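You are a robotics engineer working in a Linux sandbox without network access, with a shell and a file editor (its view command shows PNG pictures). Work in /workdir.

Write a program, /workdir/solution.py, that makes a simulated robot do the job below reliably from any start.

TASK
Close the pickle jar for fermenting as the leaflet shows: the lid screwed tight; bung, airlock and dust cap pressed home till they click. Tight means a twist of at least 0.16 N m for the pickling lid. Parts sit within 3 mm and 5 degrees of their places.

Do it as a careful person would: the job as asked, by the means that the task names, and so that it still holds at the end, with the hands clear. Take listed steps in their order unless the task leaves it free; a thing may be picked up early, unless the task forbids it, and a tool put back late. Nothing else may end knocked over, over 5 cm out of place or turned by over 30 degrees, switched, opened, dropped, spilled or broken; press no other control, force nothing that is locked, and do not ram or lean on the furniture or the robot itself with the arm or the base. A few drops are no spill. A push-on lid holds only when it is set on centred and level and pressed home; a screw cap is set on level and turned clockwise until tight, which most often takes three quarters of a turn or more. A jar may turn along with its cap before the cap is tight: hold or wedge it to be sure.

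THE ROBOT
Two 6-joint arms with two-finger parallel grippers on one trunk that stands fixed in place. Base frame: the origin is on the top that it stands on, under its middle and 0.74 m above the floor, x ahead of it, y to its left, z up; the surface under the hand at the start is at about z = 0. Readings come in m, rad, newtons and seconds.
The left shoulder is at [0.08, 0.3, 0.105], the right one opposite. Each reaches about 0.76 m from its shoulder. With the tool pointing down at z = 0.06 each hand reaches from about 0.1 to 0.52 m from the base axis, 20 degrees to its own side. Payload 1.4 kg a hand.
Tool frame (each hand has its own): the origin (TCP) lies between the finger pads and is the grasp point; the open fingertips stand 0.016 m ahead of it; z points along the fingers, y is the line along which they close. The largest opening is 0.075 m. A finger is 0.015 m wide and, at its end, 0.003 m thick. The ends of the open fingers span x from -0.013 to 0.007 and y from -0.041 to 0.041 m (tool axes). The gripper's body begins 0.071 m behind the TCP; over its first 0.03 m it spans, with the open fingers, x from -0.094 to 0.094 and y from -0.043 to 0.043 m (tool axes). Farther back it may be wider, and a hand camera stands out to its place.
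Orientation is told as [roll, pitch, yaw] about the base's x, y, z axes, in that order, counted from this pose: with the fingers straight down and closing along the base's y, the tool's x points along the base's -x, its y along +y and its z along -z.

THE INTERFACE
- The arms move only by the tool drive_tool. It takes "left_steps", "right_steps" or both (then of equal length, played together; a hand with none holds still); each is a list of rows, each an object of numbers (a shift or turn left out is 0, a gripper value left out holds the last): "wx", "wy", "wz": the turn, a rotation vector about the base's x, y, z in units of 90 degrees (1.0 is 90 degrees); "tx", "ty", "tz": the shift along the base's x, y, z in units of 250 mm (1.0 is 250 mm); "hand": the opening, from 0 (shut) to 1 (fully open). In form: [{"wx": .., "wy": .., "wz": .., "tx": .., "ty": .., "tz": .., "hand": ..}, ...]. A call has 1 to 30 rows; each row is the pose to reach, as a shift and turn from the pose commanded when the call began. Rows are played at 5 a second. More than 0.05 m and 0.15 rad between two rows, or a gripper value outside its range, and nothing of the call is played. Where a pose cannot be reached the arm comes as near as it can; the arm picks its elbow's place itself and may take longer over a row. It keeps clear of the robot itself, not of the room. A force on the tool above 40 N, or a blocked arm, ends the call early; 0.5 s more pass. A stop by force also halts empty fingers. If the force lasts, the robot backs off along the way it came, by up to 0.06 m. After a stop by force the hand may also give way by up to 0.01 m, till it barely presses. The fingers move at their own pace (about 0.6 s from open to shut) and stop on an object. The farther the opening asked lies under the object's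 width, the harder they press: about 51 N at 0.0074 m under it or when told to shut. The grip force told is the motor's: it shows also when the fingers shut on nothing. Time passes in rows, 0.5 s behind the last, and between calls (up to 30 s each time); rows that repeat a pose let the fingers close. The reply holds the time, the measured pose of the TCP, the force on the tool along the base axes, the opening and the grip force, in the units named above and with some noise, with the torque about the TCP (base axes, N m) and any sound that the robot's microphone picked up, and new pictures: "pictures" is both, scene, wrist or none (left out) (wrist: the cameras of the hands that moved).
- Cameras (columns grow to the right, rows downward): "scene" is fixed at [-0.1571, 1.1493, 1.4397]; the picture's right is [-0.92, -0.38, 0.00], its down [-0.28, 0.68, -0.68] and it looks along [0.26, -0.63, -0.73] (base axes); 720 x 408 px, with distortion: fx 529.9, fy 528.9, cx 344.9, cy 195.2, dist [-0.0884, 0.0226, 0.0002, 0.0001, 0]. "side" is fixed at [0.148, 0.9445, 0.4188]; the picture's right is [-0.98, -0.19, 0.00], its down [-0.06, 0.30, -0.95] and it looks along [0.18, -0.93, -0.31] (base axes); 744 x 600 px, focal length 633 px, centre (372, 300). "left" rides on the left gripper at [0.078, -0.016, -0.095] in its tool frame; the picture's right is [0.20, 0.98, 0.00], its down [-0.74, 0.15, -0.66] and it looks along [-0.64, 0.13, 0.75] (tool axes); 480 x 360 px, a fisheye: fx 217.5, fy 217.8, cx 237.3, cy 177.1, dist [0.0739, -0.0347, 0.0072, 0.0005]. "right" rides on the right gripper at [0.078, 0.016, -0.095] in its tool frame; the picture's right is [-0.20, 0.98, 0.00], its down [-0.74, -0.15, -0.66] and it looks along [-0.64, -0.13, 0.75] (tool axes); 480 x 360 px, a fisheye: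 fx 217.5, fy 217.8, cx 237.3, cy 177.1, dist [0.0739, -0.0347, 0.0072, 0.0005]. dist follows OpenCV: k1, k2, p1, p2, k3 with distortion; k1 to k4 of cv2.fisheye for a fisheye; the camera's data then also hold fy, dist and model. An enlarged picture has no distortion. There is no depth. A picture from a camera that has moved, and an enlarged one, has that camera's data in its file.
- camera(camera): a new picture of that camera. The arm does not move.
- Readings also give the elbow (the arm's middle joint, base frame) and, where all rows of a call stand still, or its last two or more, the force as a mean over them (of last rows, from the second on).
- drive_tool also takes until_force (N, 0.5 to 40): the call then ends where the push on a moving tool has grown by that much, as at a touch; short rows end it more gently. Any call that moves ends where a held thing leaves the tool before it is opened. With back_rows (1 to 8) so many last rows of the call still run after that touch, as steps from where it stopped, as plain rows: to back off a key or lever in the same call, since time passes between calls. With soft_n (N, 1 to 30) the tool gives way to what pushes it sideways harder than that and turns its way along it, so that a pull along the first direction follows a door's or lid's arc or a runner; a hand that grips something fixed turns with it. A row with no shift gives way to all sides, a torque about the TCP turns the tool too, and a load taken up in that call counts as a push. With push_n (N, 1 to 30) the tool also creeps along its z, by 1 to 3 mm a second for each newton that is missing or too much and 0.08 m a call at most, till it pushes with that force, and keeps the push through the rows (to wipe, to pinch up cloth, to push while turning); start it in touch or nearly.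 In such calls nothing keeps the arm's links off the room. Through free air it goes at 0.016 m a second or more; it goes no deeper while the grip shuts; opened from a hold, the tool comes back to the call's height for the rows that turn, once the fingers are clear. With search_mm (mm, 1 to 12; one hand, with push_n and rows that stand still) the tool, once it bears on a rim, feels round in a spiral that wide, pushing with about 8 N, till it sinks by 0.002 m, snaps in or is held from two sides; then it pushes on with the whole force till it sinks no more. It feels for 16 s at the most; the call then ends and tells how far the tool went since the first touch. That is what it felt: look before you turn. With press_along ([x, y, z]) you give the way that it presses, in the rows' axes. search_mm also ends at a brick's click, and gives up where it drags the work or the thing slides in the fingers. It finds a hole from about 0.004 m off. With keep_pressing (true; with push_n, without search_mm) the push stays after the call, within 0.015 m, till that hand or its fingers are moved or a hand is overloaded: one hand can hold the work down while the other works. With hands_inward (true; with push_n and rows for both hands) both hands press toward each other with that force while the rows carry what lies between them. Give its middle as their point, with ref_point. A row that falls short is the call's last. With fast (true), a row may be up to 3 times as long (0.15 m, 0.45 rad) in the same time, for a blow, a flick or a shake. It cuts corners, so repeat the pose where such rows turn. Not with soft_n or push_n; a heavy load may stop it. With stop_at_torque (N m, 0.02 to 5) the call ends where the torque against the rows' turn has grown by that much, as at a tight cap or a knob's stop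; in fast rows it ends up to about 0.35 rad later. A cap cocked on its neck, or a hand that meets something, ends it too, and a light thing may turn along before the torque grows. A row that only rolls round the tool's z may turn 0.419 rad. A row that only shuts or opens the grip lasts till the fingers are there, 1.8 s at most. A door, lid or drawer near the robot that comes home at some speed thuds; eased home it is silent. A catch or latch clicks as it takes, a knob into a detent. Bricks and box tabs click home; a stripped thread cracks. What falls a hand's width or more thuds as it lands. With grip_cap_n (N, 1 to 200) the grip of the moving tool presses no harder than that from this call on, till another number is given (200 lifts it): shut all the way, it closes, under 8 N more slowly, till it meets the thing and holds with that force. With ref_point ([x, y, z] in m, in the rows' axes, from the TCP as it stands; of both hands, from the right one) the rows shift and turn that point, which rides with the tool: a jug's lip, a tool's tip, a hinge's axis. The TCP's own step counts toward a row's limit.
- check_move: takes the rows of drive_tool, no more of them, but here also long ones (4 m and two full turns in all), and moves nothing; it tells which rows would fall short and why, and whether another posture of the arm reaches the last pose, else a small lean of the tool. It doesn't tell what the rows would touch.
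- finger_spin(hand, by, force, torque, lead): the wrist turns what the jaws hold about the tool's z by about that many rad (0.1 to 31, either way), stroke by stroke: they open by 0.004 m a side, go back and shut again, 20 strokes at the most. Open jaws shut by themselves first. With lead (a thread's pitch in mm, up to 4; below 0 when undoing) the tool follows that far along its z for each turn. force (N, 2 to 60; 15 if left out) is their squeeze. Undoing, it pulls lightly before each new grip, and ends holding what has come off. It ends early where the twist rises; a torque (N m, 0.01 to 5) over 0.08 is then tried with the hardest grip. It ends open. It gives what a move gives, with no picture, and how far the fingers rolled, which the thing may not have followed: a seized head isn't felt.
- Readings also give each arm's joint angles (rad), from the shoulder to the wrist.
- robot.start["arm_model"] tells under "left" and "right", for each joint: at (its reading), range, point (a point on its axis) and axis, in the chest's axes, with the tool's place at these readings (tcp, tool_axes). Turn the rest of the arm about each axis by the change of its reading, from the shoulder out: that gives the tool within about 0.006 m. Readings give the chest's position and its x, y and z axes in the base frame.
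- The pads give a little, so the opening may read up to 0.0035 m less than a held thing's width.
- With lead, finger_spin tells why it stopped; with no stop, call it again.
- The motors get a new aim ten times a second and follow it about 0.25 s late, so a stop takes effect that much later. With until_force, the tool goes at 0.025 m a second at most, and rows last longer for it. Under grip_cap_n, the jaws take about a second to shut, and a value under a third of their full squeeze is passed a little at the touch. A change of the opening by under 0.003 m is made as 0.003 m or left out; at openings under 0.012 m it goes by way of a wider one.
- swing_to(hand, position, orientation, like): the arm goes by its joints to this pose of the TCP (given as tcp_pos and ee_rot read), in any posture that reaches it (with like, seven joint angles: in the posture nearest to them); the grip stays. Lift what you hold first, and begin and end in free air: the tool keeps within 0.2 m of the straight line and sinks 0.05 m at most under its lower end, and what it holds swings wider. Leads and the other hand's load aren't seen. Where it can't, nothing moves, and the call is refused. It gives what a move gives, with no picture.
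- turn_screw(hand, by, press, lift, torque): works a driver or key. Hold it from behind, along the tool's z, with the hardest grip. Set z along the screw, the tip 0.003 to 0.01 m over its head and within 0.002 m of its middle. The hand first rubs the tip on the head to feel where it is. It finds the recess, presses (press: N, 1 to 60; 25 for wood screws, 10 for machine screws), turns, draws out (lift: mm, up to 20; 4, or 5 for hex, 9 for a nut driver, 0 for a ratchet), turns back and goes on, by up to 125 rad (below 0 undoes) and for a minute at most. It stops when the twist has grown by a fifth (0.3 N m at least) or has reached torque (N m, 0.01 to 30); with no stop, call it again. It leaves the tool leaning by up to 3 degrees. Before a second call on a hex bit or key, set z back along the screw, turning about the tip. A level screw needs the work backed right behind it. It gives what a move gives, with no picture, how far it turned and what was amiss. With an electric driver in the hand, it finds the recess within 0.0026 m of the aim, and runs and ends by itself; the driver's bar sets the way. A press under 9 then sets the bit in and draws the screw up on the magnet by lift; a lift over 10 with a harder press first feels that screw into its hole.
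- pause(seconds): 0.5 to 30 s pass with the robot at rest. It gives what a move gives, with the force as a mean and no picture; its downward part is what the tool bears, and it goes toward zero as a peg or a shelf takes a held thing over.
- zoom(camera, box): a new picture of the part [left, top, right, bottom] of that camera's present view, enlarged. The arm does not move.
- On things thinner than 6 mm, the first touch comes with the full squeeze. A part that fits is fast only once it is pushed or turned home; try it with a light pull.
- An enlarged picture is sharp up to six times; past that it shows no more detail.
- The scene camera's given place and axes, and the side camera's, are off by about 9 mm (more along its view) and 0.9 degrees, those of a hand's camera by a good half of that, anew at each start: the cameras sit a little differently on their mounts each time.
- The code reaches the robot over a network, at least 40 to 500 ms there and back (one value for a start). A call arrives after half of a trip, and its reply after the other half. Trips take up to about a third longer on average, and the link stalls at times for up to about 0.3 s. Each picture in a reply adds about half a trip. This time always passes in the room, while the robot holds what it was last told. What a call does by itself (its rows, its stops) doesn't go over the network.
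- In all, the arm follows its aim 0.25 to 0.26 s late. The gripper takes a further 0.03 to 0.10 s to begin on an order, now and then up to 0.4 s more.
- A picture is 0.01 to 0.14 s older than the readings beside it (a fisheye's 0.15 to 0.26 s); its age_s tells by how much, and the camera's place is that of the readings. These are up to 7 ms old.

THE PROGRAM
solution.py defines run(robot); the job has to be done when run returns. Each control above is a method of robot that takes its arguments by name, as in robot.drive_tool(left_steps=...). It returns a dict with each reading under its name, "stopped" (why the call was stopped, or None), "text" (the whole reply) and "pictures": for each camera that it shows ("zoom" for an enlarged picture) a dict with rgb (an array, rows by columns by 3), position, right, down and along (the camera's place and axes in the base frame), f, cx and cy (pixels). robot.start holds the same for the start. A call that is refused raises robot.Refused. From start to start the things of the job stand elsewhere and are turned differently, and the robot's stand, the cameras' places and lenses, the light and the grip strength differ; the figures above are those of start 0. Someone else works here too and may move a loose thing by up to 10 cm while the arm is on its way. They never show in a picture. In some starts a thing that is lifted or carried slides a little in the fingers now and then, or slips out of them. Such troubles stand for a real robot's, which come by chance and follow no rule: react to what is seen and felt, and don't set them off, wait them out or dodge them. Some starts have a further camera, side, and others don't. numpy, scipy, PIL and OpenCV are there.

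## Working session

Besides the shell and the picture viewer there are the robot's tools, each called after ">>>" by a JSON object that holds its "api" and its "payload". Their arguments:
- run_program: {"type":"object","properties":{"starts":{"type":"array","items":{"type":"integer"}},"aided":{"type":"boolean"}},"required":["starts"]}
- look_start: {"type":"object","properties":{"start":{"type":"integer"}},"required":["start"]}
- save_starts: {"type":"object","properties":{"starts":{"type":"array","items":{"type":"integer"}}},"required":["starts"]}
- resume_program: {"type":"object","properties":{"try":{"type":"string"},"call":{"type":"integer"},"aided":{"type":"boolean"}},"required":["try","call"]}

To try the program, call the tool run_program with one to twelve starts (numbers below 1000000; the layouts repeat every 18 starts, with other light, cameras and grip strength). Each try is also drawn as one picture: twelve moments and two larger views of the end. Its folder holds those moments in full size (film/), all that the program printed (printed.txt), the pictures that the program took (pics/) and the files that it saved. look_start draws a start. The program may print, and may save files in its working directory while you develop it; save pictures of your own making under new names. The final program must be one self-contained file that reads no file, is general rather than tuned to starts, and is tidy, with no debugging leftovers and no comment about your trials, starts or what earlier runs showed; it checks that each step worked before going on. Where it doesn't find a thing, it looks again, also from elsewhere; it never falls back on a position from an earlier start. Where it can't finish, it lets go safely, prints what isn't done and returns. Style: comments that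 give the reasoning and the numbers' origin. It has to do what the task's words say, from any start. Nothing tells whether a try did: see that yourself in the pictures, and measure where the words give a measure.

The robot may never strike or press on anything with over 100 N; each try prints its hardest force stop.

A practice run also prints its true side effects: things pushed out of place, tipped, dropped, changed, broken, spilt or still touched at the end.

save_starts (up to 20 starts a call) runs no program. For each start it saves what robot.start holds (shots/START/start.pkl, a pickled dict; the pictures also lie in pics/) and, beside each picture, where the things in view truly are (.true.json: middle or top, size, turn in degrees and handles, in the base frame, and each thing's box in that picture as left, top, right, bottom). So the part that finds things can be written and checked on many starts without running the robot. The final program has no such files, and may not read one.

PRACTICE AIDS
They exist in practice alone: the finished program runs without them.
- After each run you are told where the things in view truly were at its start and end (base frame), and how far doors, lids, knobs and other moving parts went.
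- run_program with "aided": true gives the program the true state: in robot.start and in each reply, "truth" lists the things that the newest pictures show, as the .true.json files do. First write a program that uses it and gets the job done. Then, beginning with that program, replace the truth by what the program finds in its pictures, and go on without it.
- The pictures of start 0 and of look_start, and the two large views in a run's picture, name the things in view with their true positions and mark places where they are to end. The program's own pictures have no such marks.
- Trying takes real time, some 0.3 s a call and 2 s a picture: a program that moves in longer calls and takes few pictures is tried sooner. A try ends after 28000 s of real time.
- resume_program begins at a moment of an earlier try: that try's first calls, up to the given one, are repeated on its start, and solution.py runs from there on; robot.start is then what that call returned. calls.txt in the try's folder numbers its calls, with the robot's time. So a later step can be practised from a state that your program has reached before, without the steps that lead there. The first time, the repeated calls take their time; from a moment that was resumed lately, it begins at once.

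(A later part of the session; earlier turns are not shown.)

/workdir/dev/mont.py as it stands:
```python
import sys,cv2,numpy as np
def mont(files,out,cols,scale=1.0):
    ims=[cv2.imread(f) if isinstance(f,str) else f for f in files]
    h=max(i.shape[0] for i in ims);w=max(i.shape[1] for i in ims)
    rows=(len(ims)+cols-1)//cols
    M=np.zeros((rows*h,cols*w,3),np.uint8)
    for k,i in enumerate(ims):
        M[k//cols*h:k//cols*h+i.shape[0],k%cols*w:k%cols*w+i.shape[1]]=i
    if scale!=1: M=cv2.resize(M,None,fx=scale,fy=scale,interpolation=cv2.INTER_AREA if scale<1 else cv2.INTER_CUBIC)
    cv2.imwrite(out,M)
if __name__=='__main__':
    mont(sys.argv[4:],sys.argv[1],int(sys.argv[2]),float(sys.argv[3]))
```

```bash
cd /workdir; ls -R runs/002_start17 | head -50; cat runs/002_start17/calls.txt; cd runs/002_start17; python3 ../../dev/mont.py ../../dev/m1.png 2 1.3 leaf1.png leaf2.png leaf3.png leaf4.png jar.png parts.png
```

```text
runs/002_start17:
calls.txt
film
film.png
jar.png
leaf.png
leaf1.png
leaf2.png
leaf3.png
leaf4.png
parts.png
pics
printed.txt
rz.png
solution.py

runs/002_start17/film:
00_0s.png
01_0s.png
02_0s.png
03_0s.png
04_0s.png
05_0s.png
06_1s.png
07_1s.png
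08_1s.png
09_1s.png
10_1s.png
11_1s.png

runs/002_start17/pics:
000_left.json
000_left.png
000_right.json
000_right.png
000_scene.json
000_scene.png
000_side.json
000_side.png
001_zoom.json
001_zoom.png
002_zoom.json
002_zoom.png
003_zoom.json
003_zoom.png
004_zoom.json
004_zoom.png
005_zoom.json
005_zoom.png
006_zoom.json
1 0.1 s zoom
2 0.2 s zoom
3 0.4 s zoom
4 0.6 s zoom
5 0.7 s zoom
6 0.9 s zoom
7 1.0 s zoom
8 1.1 s zoom
9 1.3 s zoom
```

View /workdir/dev/m1.png

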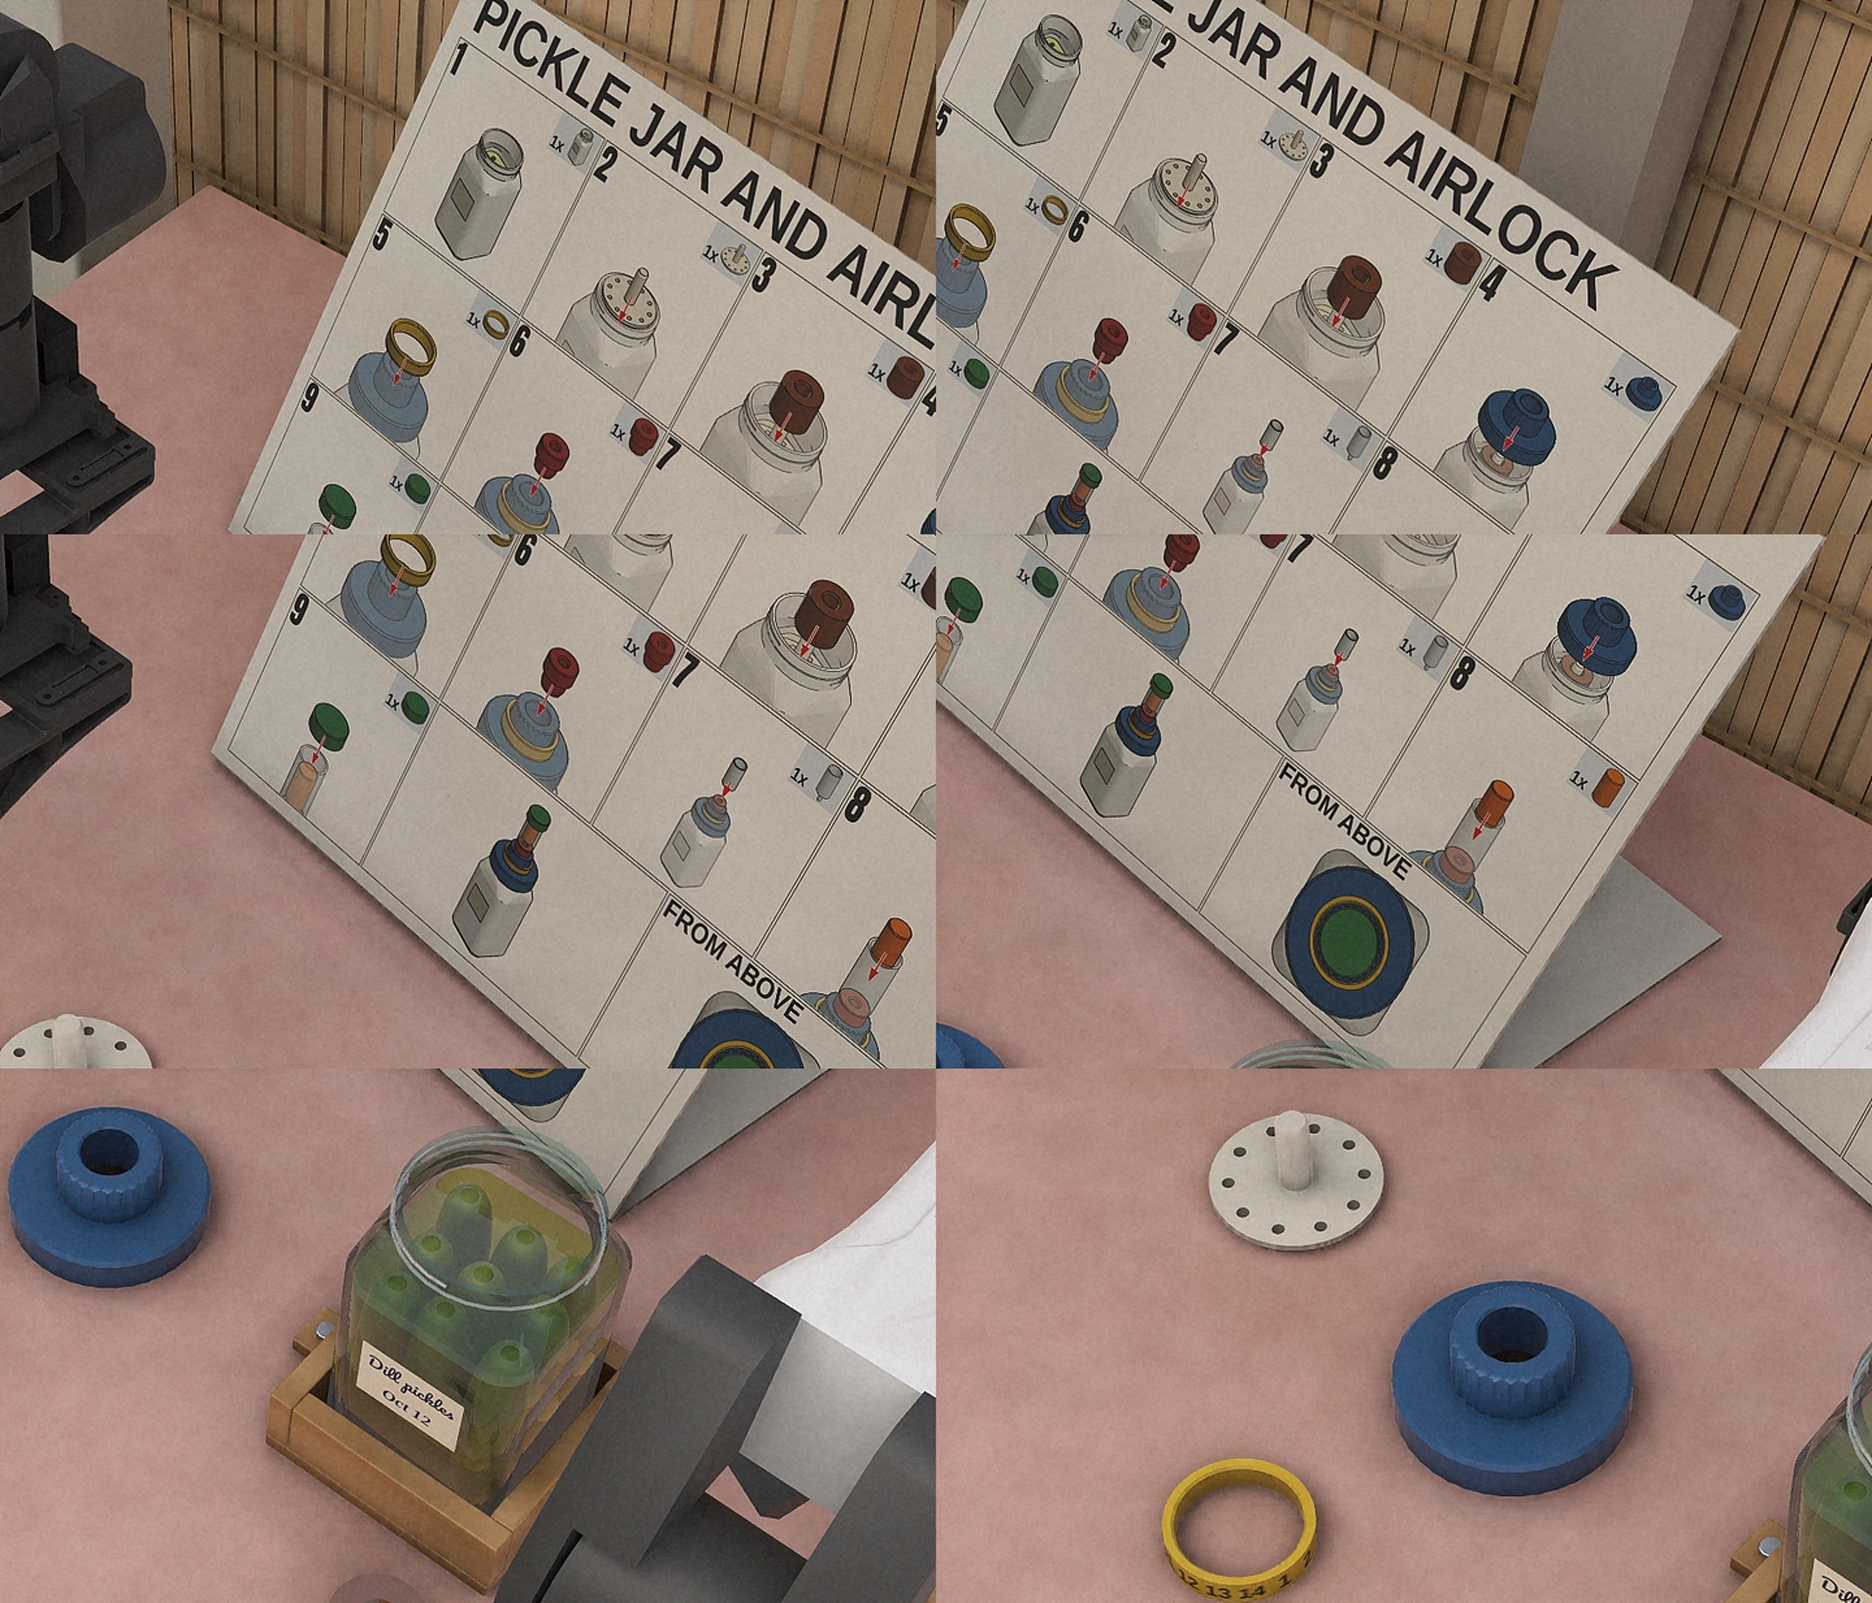

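```bash
cd /workdir; cat > solution.py <<'E'
import numpy as np, cv2, pickle
def proj(p,X):
    d=np.array(X)-p['position']; c=np.array([d@p['right'],d@p['down'],d@p['along']])
    x,y=c[0]/c[2],c[1]/c[2]
    if p.get('model')=='radial':
        r2=x*x+y*y;k=1+p['dist'][0]*r2+p['dist'][1]*r2*r2;x*=k;y*=k
    if p.get('model')=='fisheye':
        r=np.hypot(x,y);t=np.arctan(r);k=p['dist'];td=t*(1+k[0]*t**2+k[1]*t**4+k[2]*t**6+k[3]*t**8);x*=td/r;y*=td/r
    return p['f']*x+p['cx'],p.get('fy',p['f'])*y+p['cy'],c[2]
def run(robot):
    s=robot.start
    for cam in ['side','scene','right']:
      p=s['pictures'][cam]; H,W=p['rgb'].shape[:2]
      for t in s['truth']:
        if t['name'] in('canning jar','pickling leaflet'): continue
        u,v,d=proj(p,t['centre'])
        if not(d>0 and 20<u<W-20 and 20<v<H-20): continue
        h=max(t['size'])*0.8*p['f']/d; h=max(h,H/12)
        try:
            r=robot.zoom(camera=cam,box=[max(0,u-h),max(0,v-h),min(W,u+h),min(H,v+h)])
        except robot.Refused as e:
            print(e);continue
        q=r['pictures']['zoom']
        print(cam,t['name'],u,v,h,q['f'],q['rgb'].shape,r['text'])
        pickle.dump((q,t),open(f"{cam}_{t['name'].replace(' ','_')}.pkl",'wb'))
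        cv2.imwrite(f"{cam}_{t['name'].replace(' ','_')}.png",q['rgb'][:,:,::-1])
E
python3 dev/mont.py dev/m2.png 6 0.43 shots/{0,1,2,3,4,5,6,7,8,9,10,11,12,13,14,15,16,17}/pics/000_side.png
```

```text
(no output)
```

>>> {"api": "run_program", "payload": {"starts": [0,7], "aided": true}}

```text
start 0: the program ran to its end; ended at 8 s after 23 calls; force stops 0; side effects: none; picture: runs/003_start0/film.png
truly, at the start (base frame, m): pressing disc middle [0.39, 0.095, 0.02], turned -143.0 degrees; stoneware weight middle [0.457, 0.36, 0.014], turned -89.0 degrees; day ring middle [0.261, 0.198, 0.006], turned 167.0 degrees; airlock bell middle [0.259, -0.182, 0.017], turned -38.0 degrees; pickling lid middle [0.168, 0.085, 0.021], turned -165.0 degrees; rubber bung middle [0.533, -0.233, 0.013], turned -75.0 degrees; airlock middle [0.225, -0.331, 0.038], turned 50.0 degrees; dust cap middle [0.323, -0.414, 0.007], turned 67.0 degrees; airlock block middle [0.39, -0.29, 0.014], turned -90.0 degrees; pickle jar middle [0.35, -0.07, 0.086], turned -90.0 degrees; pickling leaflet middle [0.66, 0.245, 0.133], turned -92.0 degrees; canning jar middle [0.7, -0.49, 0.059], turned -76.0 degrees; canning jar middle [0.67, -0.6, 0.059], turned -101.0 degrees
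truly, at the end (base frame, m): pressing disc middle [0.39, 0.095, 0.02], turned -143.0 degrees; stoneware weight middle [0.457, 0.36, 0.014], turned -89.0 degrees; day ring middle [0.261, 0.198, 0.006], turned 167.0 degrees; airlock bell middle [0.259, -0.182, 0.017], turned -38.0 degrees; pickling lid middle [0.168, 0.085, 0.021], turned -165.0 degrees; rubber bung middle [0.533, -0.233, 0.013], turned -75.0 degrees; airlock middle [0.225, -0.331, 0.038], turned 50.0 degrees; dust cap middle [0.323, -0.414, 0.007], turned 67.0 degrees; airlock block middle [0.39, -0.29, 0.014], turned -90.0 degrees; pickle jar middle [0.35, -0.07, 0.086], turned -90.0 degrees; pickling leaflet middle [0.66, 0.245, 0.133], turned -92.0 degrees; canning jar middle [0.7, -0.49, 0.059], turned -76.0 degrees; canning jar middle [0.67, -0.6, 0.059], turned -101.0 degrees
; it has an f, cx and cy of its own
side pickling lid 468.2141568950888 380.01721367574265 51.79896444251981 3668.6 (600, 744, 3) 5.79 times; it has an f, cx and cy of its own
side rubber bung 294.7196994820549 303.8309038654856 50.0 3800.6 (600, 744, 3) 6.00 times; it has an f, cx and cy of its own
side airlock 450.04006886067896 286.6653218170182 50.0 3800.6 (600, 744, 3) 6.00 times; it has an f, cx and cy of its own
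side dust cap 408.5030267708824 287.0871167003872 50.0 3800.6 (600, 744, 3) 6.00 times; it has an f, cx and cy of its own
side airlock block 368.7686466684165 298.981327922905 50.0 3800.6 (600, 744, 3) 6.00 times; it has an f, cx and cy of its own
side pickle jar 366.9799968031713 298.95417401597064 72.28352248486215 2630.2 (600, 744, 3) 4.15 times; it has an f, cx and cy of its own
scene pressing disc 315.81784672224785 223.8191389281059 34.0 3193.2 (411, 720, 3) 6.03 times; it has an f, cx and cy of its own
scene stoneware weight 262.75609530812216 277.09500599882585 34.0 3160.3 (411, 720, 3) 5.96 times; it has an f, cx and cy of its own
scene day ring 338.37778673472144 259.91583831635404 34.0 3184.9 (411, 720, 3) 6.01 times; it has an f, cx and cy of its own
scene airlock bell 378.4200785512901 182.25750848537953 34.0 3193.2 (411, 720, 3) 6.03 times; it has an f, cx and cy of its own
scene pickling lid 376.6470278391993 240.80180406018525 34.0 3189.1 (411, 720, 3) 6.02 times; it has an f, cx and cy of its own
scene rubber bung 317.65919837116576 155.4994759216563 34.0 3189.1 (411, 720, 3) 6.02 times; it has an f, cx and cy of its own
scene airlock 400.01591676955076 155.61120890400508 34.0 3184.9 (411, 720, 3) 6.01 times; it has an f, cx and cy of its own
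scene dust cap 383.05553260939007 142.14261365287837 34.0 3180.8 (411, 720, 3) 6.00 times; it has an f, cx and cy of its own
scene airlock block 356.5905771538714 155.67366046645014 34.0 3193.2 (411, 720, 3) 6.03 times; it has an f, cx and cy of its own
scene pickle jar 344.57140001996225 182.49648179213142 34.75320202475922 3128.1 (411, 720, 3) 5.90 times; it has an f, cx and cy of its own
right rubber bung 303.2515772743055 183.54257195369735 30.0 1584.9 (480, 480, 3) 7.29 times; it has an f, cx and cy of its own
right dust cap 111.00819547098455 59.105579300450074 41.663732537122144 639.0 (480, 480, 3) 2.94 times; it has an f, cx and cy of its own
right airlock block 242.5730335496059 89.06710429042036 67.831946741786 617.9 (480, 480, 3) 2.84 times; it has an f, cx and cy of its own

start 7: the program ran to its end; ended at 11 s after 23 calls; force stops 0; side effects: none; picture: runs/003_start7/film.png
truly, at the start (base frame, m): pressing disc middle [0.287, 0.103, 0.02], turned 11.0 degrees; stoneware weight middle [0.264, 0.21, 0.014], turned -148.0 degrees; day ring middle [0.388, 0.06, 0.006], turned 83.0 degrees; airlock bell middle [0.226, -0.307, 0.017], turned -61.0 degrees; pickling lid middle [0.154, 0.002, 0.021], turned 127.0 degrees; rubber bung middle [0.412, -0.109, 0.013], turned -11.0 degrees; airlock middle [0.479, -0.103, 0.038], turned 35.0 degrees; dust cap middle [0.154, -0.167, 0.007], turned -53.0 degrees; airlock block middle [0.34, -0.29, 0.014], turned -90.0 degrees; pickling leaflet middle [0.559, 0.211, 0.133], turned -96.0 degrees; pickle jar middle [0.3, -0.07, 0.086], turned -90.0 degrees; canning jar middle [0.62, -0.6, 0.059], turned -101.0 degrees
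truly, at the end (base frame, m): pressing disc middle [0.287, 0.103, 0.02], turned 11.0 degrees; stoneware weight middle [0.264, 0.21, 0.014], turned -148.0 degrees; day ring middle [0.388, 0.06, 0.006], turned 83.0 degrees; airlock bell middle [0.226, -0.307, 0.017], turned -61.0 degrees; pickling lid middle [0.154, 0.002, 0.021], turned 127.0 degrees; rubber bung middle [0.412, -0.109, 0.013], turned -11.0 degrees; airlock middle [0.479, -0.103, 0.038], turned 35.0 degrees; dust cap middle [0.154, -0.167, 0.007], turned -53.0 degrees; airlock block middle [0.34, -0.29, 0.014], turned -90.0 degrees; pickling leaflet middle [0.559, 0.211, 0.133], turned -96.0 degrees; pickle jar middle [0.3, -0.07, 0.086], turned -90.0 degrees; canning jar middle [0.62, -0.6, 0.059], turned -101.0 degrees
3) 6.00 times; it has an f, cx and cy of its own
side pickling lid 428.66557404736614 378.02613756803 50.0 4945.5 (600, 744, 3) 6.00 times; it has an f, cx and cy of its own
side rubber bung 341.38168820312296 338.42238752924317 50.0 4945.5 (600, 744, 3) 6.00 times; it has an f, cx and cy of its own
side airlock 314.41500418319555 324.7553760487318 50.0 4945.5 (600, 744, 3) 6.00 times; it has an f, cx and cy of its own
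side dust cap 454.44458966703996 350.8111235605951 50.0 4945.5 (600, 744, 3) 6.00 times; it has an f, cx and cy of its own
side airlock block 399.39391803613665 314.11760415895293 50.0 4945.5 (600, 744, 3) 6.00 times; it has an f, cx and cy of its own
side pickle jar 378.7733069377218 324.7497191036523 56.16926686017542 4403.8 (600, 744, 3) 5.34 times; it has an f, cx and cy of its own
scene pressing disc 370.3157053151656 248.99779733379862 34.0 2766.1 (411, 720, 3) 6.01 times; it has an f, cx and cy of its own
scene stoneware weight 420.3843094682598 249.33758472987176 34.0 2751.6 (411, 720, 3) 5.97 times; it has an f, cx and cy of its own
scene day ring 341.88149119380375 290.04518824452293 34.0 2744.4 (411, 720, 3) 5.96 times; it has an f, cx and cy of its own
scene airlock bell 202.65009544146992 200.54385038041812 34.0 2744.4 (411, 720, 3) 5.96 times; it has an f, cx and cy of its own
scene pickling lid 336.57424628881995 195.16897236371884 34.0 2777.0 (411, 720, 3) 6.03 times; it has an f, cx and cy of its own
scene rubber bung 259.30640441483314 284.7418218202397 34.0 2726.8 (411, 720, 3) 5.92 times; it has an f, cx and cy of its own
scene airlock 250.17665459547362 309.3066506593535 34.0 2702.3 (411, 720, 3) 5.87 times; it has an f, cx and cy of its own
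scene dust cap 268.5146993509531 188.8020187334537 34.0 2762.4 (411, 720, 3) 6.00 times; it has an f, cx and cy of its own
scene airlock block 191.0248296455008 241.89982841090847 34.0 2730.3 (411, 720, 3) 5.93 times; it has an f, cx and cy of its own
scene pickle jar 288.20735958577416 223.82247956755964 59.89975728256398 1565.7 (411, 720, 3) 3.40 times; it has an f, cx and cy of its own
right rubber bung 400.8198010648888 89.30135657546515 30.0 780.7 (480, 480, 3) 3.59 times; it has an f, cx and cy of its own
right airlock 405.64718361702535 148.4747749008271 60.257337654570634 407.0 (480, 480, 3) 1.87 times; it has an f, cx and cy of its own
right airlock block 230.78761715759464 38.36075176185594 80.69932457795906 496.8 (480, 480, 3) 2.28 times; it has an f, cx and cy of its own
```

View /workdir/dev/m2.png

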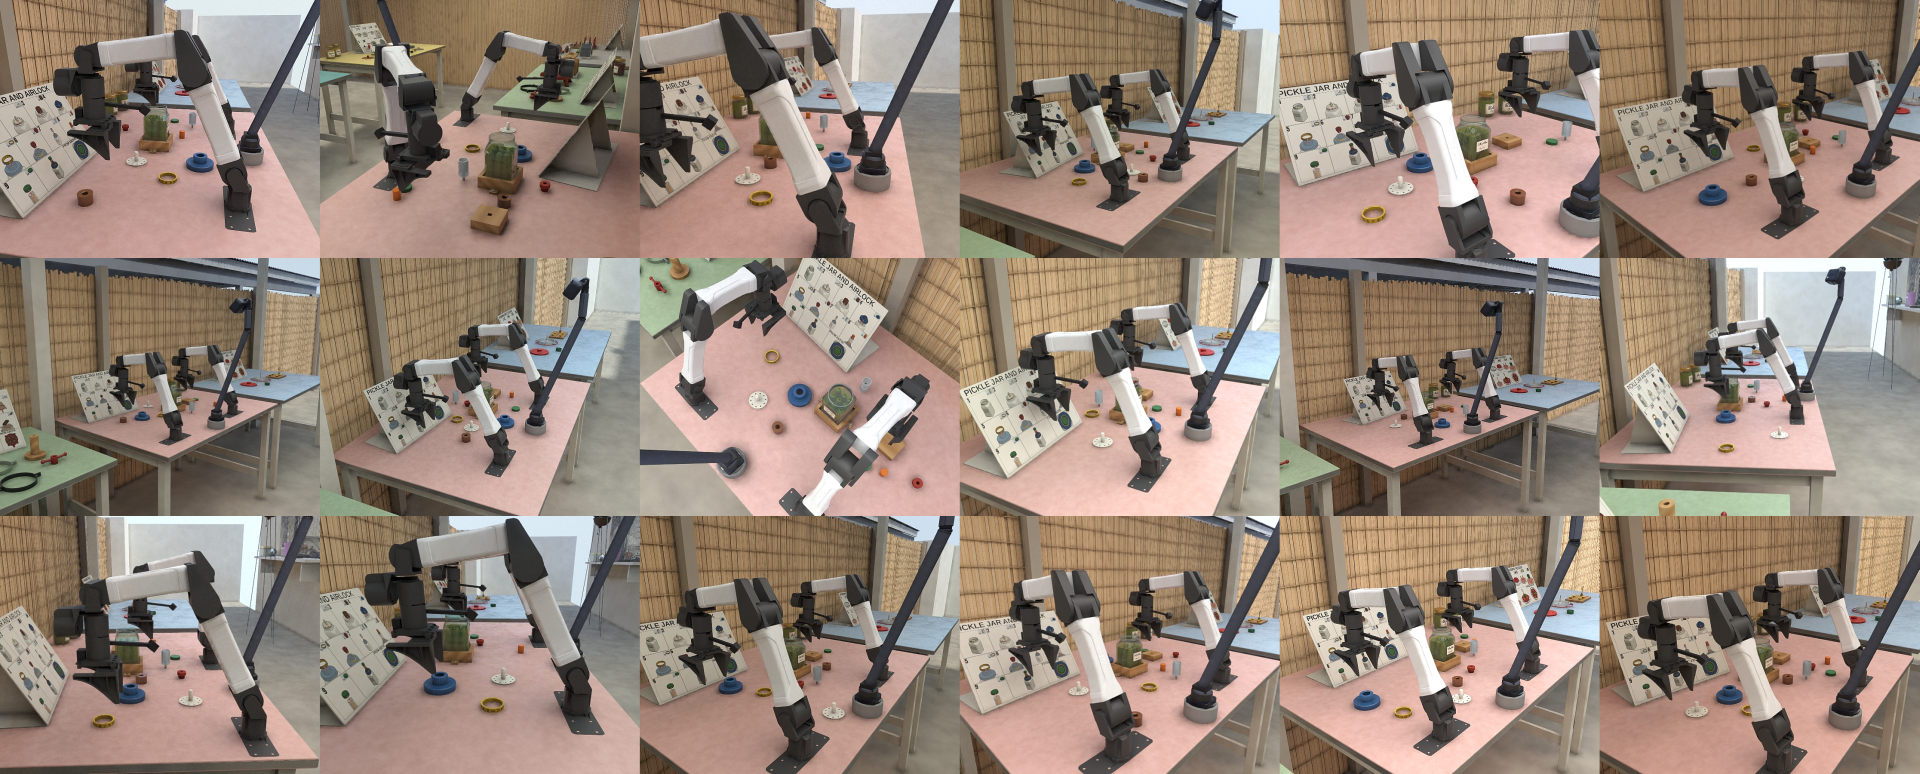

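```bash
cd /workdir/runs/003_start0; python3 ../../dev/mont.py ../../dev/m1.png 3 0.85 side_airlock.png side_rubber_bung.png side_pickle_jar.png side_pickling_lid.png side_pressing_disc.png side_stoneware_weight.png side_day_ring.png ../003_start7/scene_airlock.png ../003_start7/scene_pickle_jar.png
```

```text
(no output)
```

View /workdir/dev/m1.png

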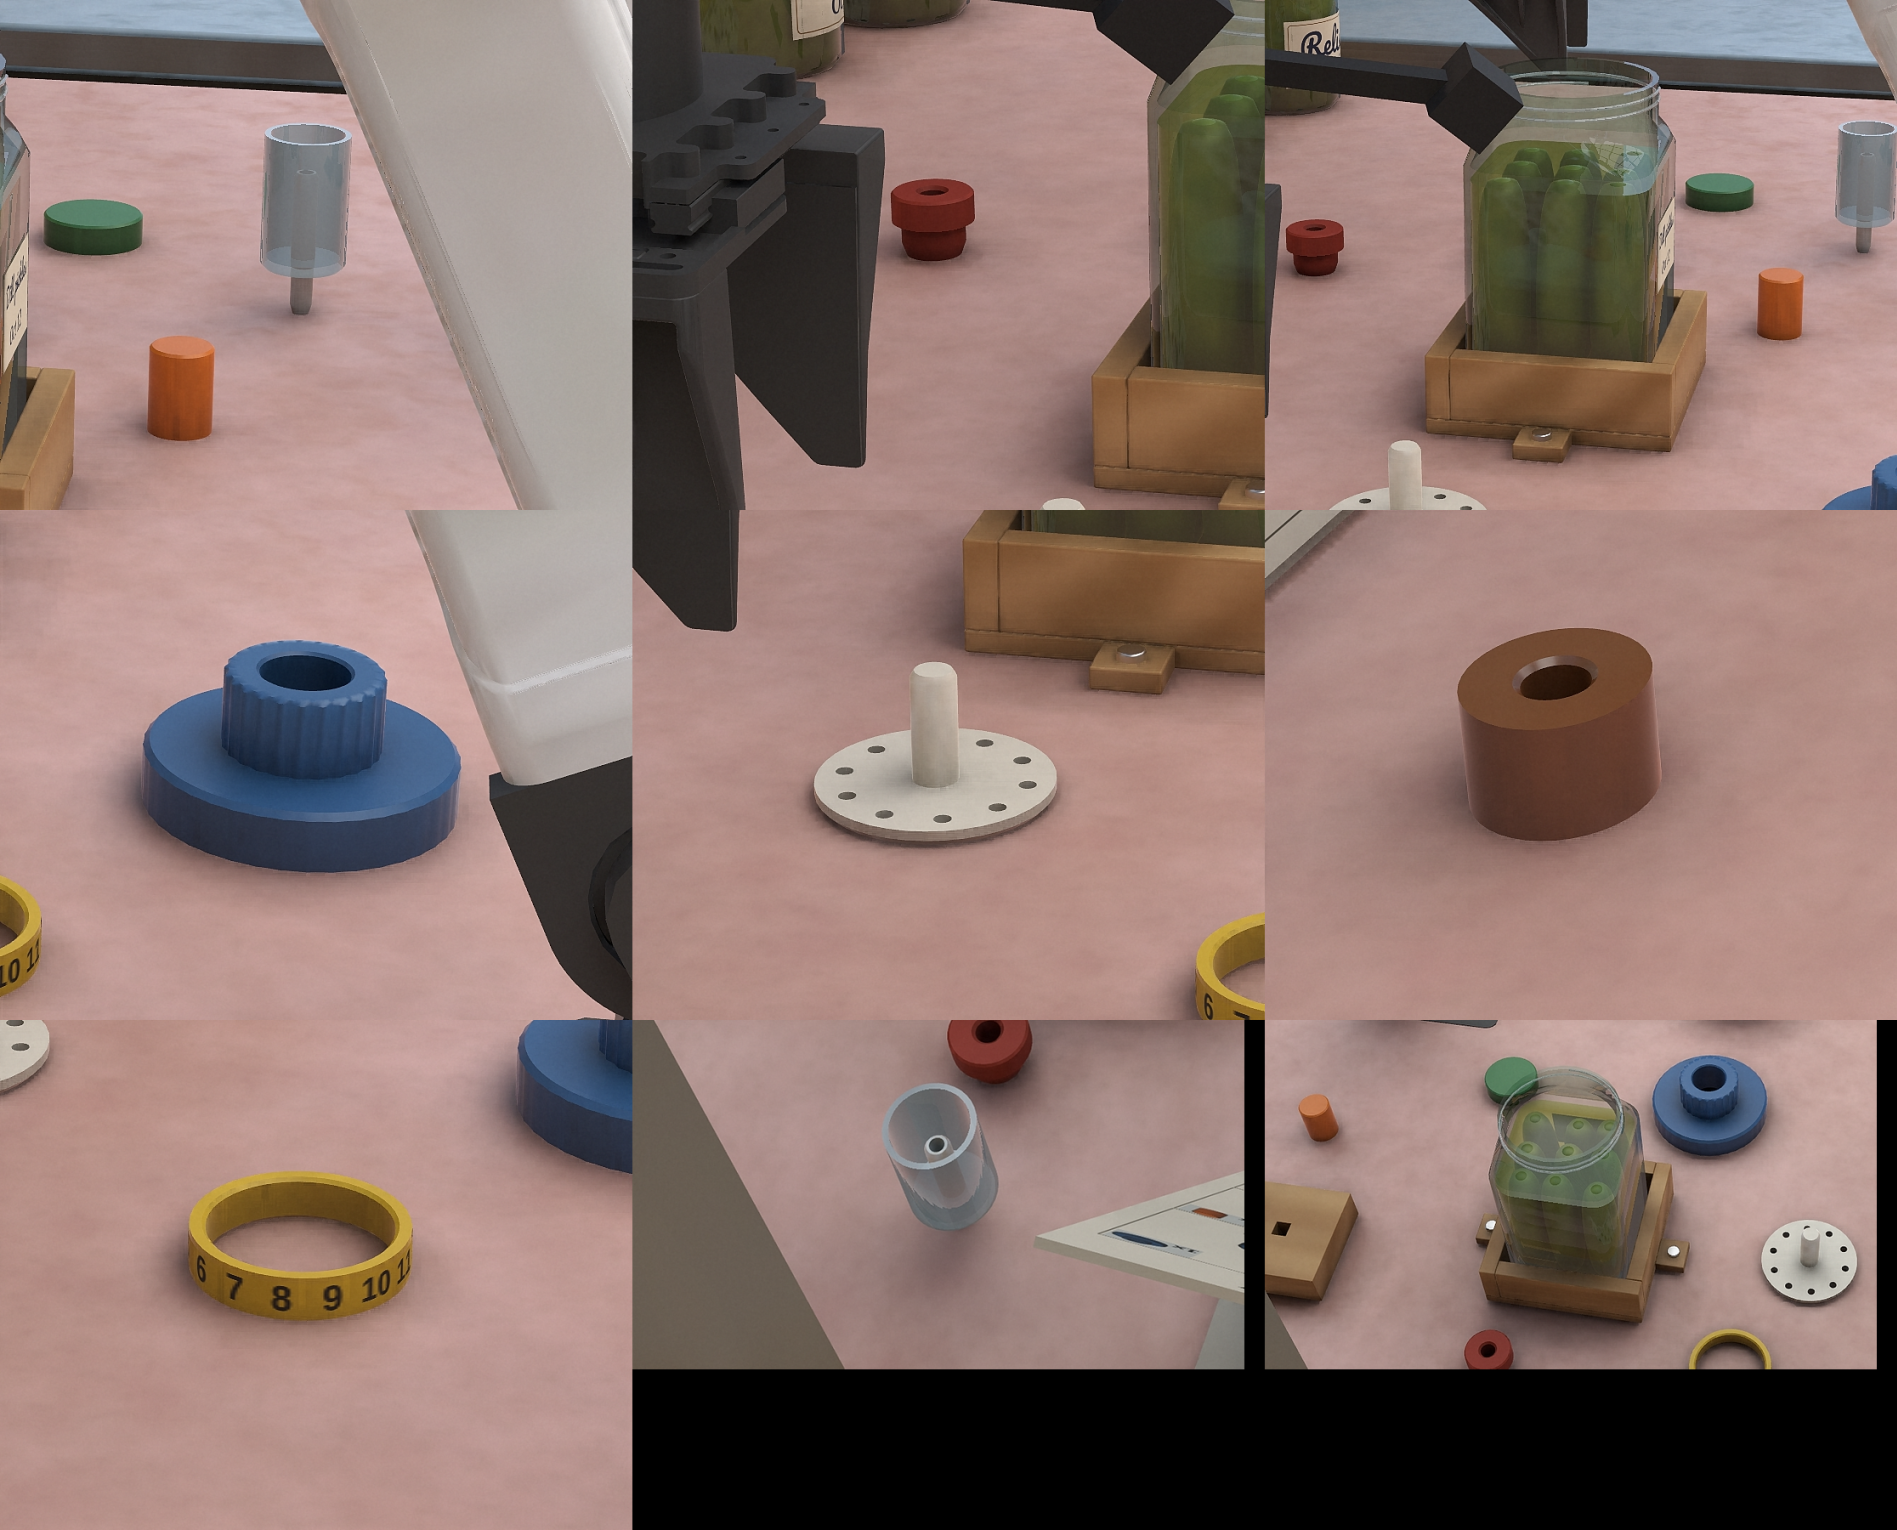

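```bash
cd /workdir; cat > dev/kin0.py <<'E'
import pickle,numpy as np
from scipy.spatial.transform import Rotation as Rot
R0=np.diag([-1.,1,-1])
for s in range(18):
    st=pickle.load(open(f'shots/{s}/start.pkl','rb'))
    for h in ('left','right'):
        p=st['pictures'][h]; R=Rot.from_euler('xyz',st[h+'_ee_rot']).as_matrix()@R0
        print(s,h,np.round(R.T@(p['position']-st[h+'_tcp_pos']),3),np.round(R.T@p['along'],2),np.round(R.T@p['right'],2),p['f'],p['cx'],p['cy'],p.get('model'),p.get('dist'),p['rgb'].shape, st['arm_model'][h]['point'][0])
E
python3 dev/kin0.py; python3 dev/mont.py dev/m1.png 4 1 shots/{1,2,3,4,5,7,9,11}/pics/000_{left,right}.png
```

```text
0 left [ 0.078 -0.016 -0.094] [-0.64  0.13  0.75] [0.2  0.98 0.  ] 217.5 237.3 177.1 fisheye [ 0.0739 -0.0347  0.0072  0.0005] (360, 480, 3) [0.06, 0.3, -0.0409]
0 right [ 0.078  0.017 -0.095] [-0.64 -0.13  0.75] [-0.2   0.98  0.  ] 217.5 237.3 177.1 fisheye [ 0.0739 -0.0347  0.0072  0.0005] (360, 480, 3) [0.06, -0.3, -0.0409]
1 left [ 0.078 -0.016 -0.094] [-0.64  0.13  0.75] [0.2  0.98 0.  ] 217.5 237.3 177.1 fisheye [ 0.0739 -0.0347  0.0072  0.0005] (360, 480, 3) [0.06, 0.3, -0.0409]
1 right [ 0.079  0.017 -0.095] [-0.64 -0.13  0.75] [-0.2   0.98  0.  ] 217.5 237.3 177.1 fisheye [ 0.0739 -0.0347  0.0072  0.0005] (360, 480, 3) [0.06, -0.3, -0.0409]
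2 left [ 0.078 -0.016 -0.094] [-0.64  0.13  0.75] [0.2  0.98 0.  ] 217.5 237.3 177.1 fisheye [ 0.0739 -0.0347  0.0072  0.0005] (360, 480, 3) [0.06, 0.3, -0.0409]
2 right [ 0.079  0.016 -0.095] [-0.64 -0.13  0.75] [-0.2   0.98  0.  ] 217.5 237.3 177.1 fisheye [ 0.0739 -0.0347  0.0072  0.0005] (360, 480, 3) [0.06, -0.3, -0.0409]
3 left [ 0.078 -0.016 -0.095] [-0.64  0.13  0.75] [0.2  0.98 0.  ] 217.5 237.3 177.1 fisheye [ 0.0739 -0.0347  0.0072  0.0005] (360, 480, 3) [0.06, 0.3, -0.0409]
3 right [ 0.077  0.015 -0.095] [-0.64 -0.13  0.75] [-0.2   0.98  0.  ] 217.5 237.3 177.1 fisheye [ 0.0739 -0.0347  0.0072  0.0005] (360, 480, 3) [0.06, -0.3, -0.0409]
4 left [ 0.078 -0.016 -0.094] [-0.64  0.13  0.75] [ 0.2   0.98 -0.  ] 217.5 237.3 177.1 fisheye [ 0.0739 -0.0347  0.0072  0.0005] (360, 480, 3) [0.06, 0.3, -0.0409]
4 right [ 0.078  0.015 -0.095] [-0.64 -0.13  0.75] [-0.2   0.98  0.  ] 217.5 237.3 177.1 fisheye [ 0.0739 -0.0347  0.0072  0.0005] (360, 480, 3) [0.06, -0.3, -0.0409]
5 left [ 0.078 -0.016 -0.094] [-0.64  0.13  0.75] [0.2  0.98 0.  ] 217.5 237.3 177.1 fisheye [ 0.0739 -0.0347  0.0072  0.0005] (360, 480, 3) [0.06, 0.3, -0.0409]
5 right [ 0.078  0.015 -0.095] [-0.64 -0.13  0.75] [-0.2   0.98  0.  ] 217.5 237.3 177.1 fisheye [ 0.0739 -0.0347  0.0072  0.0005] (360, 480, 3) [0.06, -0.3, -0.0409]
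6 left [ 0.078 -0.016 -0.094] [-0.64  0.13  0.75] [ 0.2   0.98 -0.  ] 217.5 237.3 177.1 fisheye [ 0.0739 -0.0347  0.0072  0.0005] (360, 480, 3) [0.06, 0.3, -0.0409]
6 right [ 0.077  0.017 -0.095] [-0.64 -0.13  0.75] [-0.2   0.98  0.  ] 217.5 237.3 177.1 fisheye [ 0.0739 -0.0347  0.0072  0.0005] (360, 480, 3) [0.06, -0.3, -0.0409]
7 left [ 0.078 -0.016 -0.094] [-0.64  0.13  0.75] [ 0.2   0.98 -0.  ] 217.5 237.3 177.1 fisheye [ 0.0739 -0.0347  0.0072  0.0005] (360, 480, 3) [0.06, 0.3, -0.0409]
7 right [ 0.078  0.017 -0.095] [-0.64 -0.13  0.76] [-0.2   0.98  0.  ] 217.5 237.3 177.1 fisheye [ 0.0739 -0.0347  0.0072  0.0005] (360, 480, 3) [0.06, -0.3, -0.0409]
8 left [ 0.078 -0.016 -0.094] [-0.64  0.13  0.75] [0.2  0.98 0.  ] 217.5 237.3 177.1 fisheye [ 0.0739 -0.0347  0.0072  0.0005] (360, 480, 3) [0.06, 0.3, -0.0409]
8 right [ 0.078  0.015 -0.095] [-0.64 -0.13  0.75] [-0.2   0.98 -0.  ] 217.5 237.3 177.1 fisheye [ 0.0739 -0.0347  0.0072  0.0005] (360, 480, 3) [0.06, -0.3, -0.0409]
9 left [ 0.078 -0.016 -0.094] [-0.64  0.13  0.75] [ 0.2   0.98 -0.  ] 217.5 237.3 177.1 fisheye [ 0.0739 -0.0347  0.0072  0.0005] (360, 480, 3) [0.06, 0.3, -0.0409]
9 right [ 0.078  0.015 -0.095] [-0.64 -0.13  0.75] [-0.2   0.98  0.  ] 217.5 237.3 177.1 fisheye [ 0.0739 -0.0347  0.0072  0.0005] (360, 480, 3) [0.06, -0.3, -0.0409]
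10 left [ 0.078 -0.016 -0.094] [-0.64  0.13  0.75] [0.2  0.98 0.  ] 217.5 237.3 177.1 fisheye [ 0.0739 -0.0347  0.0072  0.0005] (360, 480, 3) [0.06, 0.3, -0.0409]
10 right [ 0.077  0.015 -0.095] [-0.64 -0.13  0.76] [-0.2   0.98 -0.  ] 217.5 237.3 177.1 fisheye [ 0.0739 -0.0347  0.0072  0.0005] (360, 480, 3) [0.06, -0.3, -0.0409]
11 left [ 0.076 -0.015 -0.092] [-0.64  0.13  0.75] [0.2  0.98 0.  ] 217.5 237.3 177.1 fisheye [ 0.0739 -0.0347  0.0072  0.0005] (360, 480, 3) [0.06, 0.3, -0.0409]
11 right [ 0.078  0.017 -0.095] [-0.64 -0.13  0.75] [-0.2   0.98  0.  ] 217.5 237.3 177.1 fisheye [ 0.0739 -0.0347  0.0072  0.0005] (360, 480, 3) [0.06, -0.3, -0.0409]
12 left [ 0.078 -0.016 -0.094] [-0.64  0.14  0.75] [ 0.21  0.98 -0.  ] 217.5 237.3 177.1 fisheye [ 0.0739 -0.0347  0.0072  0.0005] (360, 480, 3) [0.06, 0.3, -0.0409]
12 right [ 0.077  0.016 -0.095] [-0.64 -0.13  0.75] [-0.2   0.98 -0.  ] 217.5 237.3 177.1 fisheye [ 0.0739 -0.0347  0.0072  0.0005] (360, 480, 3) [0.06, -0.3, -0.0409]
13 left [ 0.078 -0.016 -0.094] [-0.64  0.13  0.75] [ 0.2   0.98 -0.  ] 217.5 237.3 177.1 fisheye [ 0.0739 -0.0347  0.0072  0.0005] (360, 480, 3) [0.06, 0.3, -0.0409]
13 right [ 0.079  0.016 -0.095] [-0.64 -0.13  0.75] [-0.2   0.98 -0.  ] 217.5 237.3 177.1 fisheye [ 0.0739 -0.0347  0.0072  0.0005] (360, 480, 3) [0.06, -0.3, -0.0409]
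14 left [ 0.078 -0.016 -0.094] [-0.64  0.13  0.75] [ 0.2   0.98 -0.  ] 217.5 237.3 177.1 fisheye [ 0.0739 -0.0347  0.0072  0.0005] (360, 480, 3) [0.06, 0.3, -0.0409]
14 right [ 0.08   0.017 -0.092] [-0.64 -0.13  0.75] [-0.2   0.98  0.  ] 217.5 237.3 177.1 fisheye [ 0.0739 -0.0347  0.0072  0.0005] (360, 480, 3) [0.06, -0.3, -0.0409]
15 left [ 0.078 -0.016 -0.094] [-0.64  0.14  0.75] [ 0.2   0.98 -0.  ] 217.5 237.3 177.1 fisheye [ 0.0739 -0.0347  0.0072  0.0005] (360, 480, 3) [0.06, 0.3, -0.0409]
15 right [ 0.078  0.016 -0.095] [-0.64 -0.13  0.75] [-0.2   0.98 -0.  ] 217.5 237.3 177.1 fisheye [ 0.0739 -0.0347  0.0072  0.0005] (360, 480, 3) [0.06, -0.3, -0.0409]
16 left [ 0.078 -0.017 -0.094] [-0.64  0.13  0.75] [ 0.2   0.98 -0.  ] 217.5 237.3 177.1 fisheye [ 0.0739 -0.0347  0.0072  0.0005] (360, 480, 3) [0.06, 0.3, -0.0409]
16 right [ 0.077  0.015 -0.095] [-0.64 -0.13  0.75] [-0.2   0.98 -0.  ] 217.5 237.3 177.1 fisheye [ 0.0739 -0.0347  0.0072  0.0005] (360, 480, 3) [0.06, -0.3, -0.0409]
17 left [ 0.078 -0.016 -0.094] [-0.64  0.13  0.75] [ 0.2   0.98 -0.  ] 217.5 237.3 177.1 fisheye [ 0.0739 -0.0347  0.0072  0.0005] (360, 480, 3) [0.06, 0.3, -0.0409]
17 right [ 0.08   0.018 -0.093] [-0.64 -0.13  0.75] [-0.2   0.98 -0.  ] 217.5 237.3 177.1 fisheye [ 0.0739 -0.0347  0.0072  0.0005] (360, 480, 3) [0.06, -0.3, -0.0409]
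```

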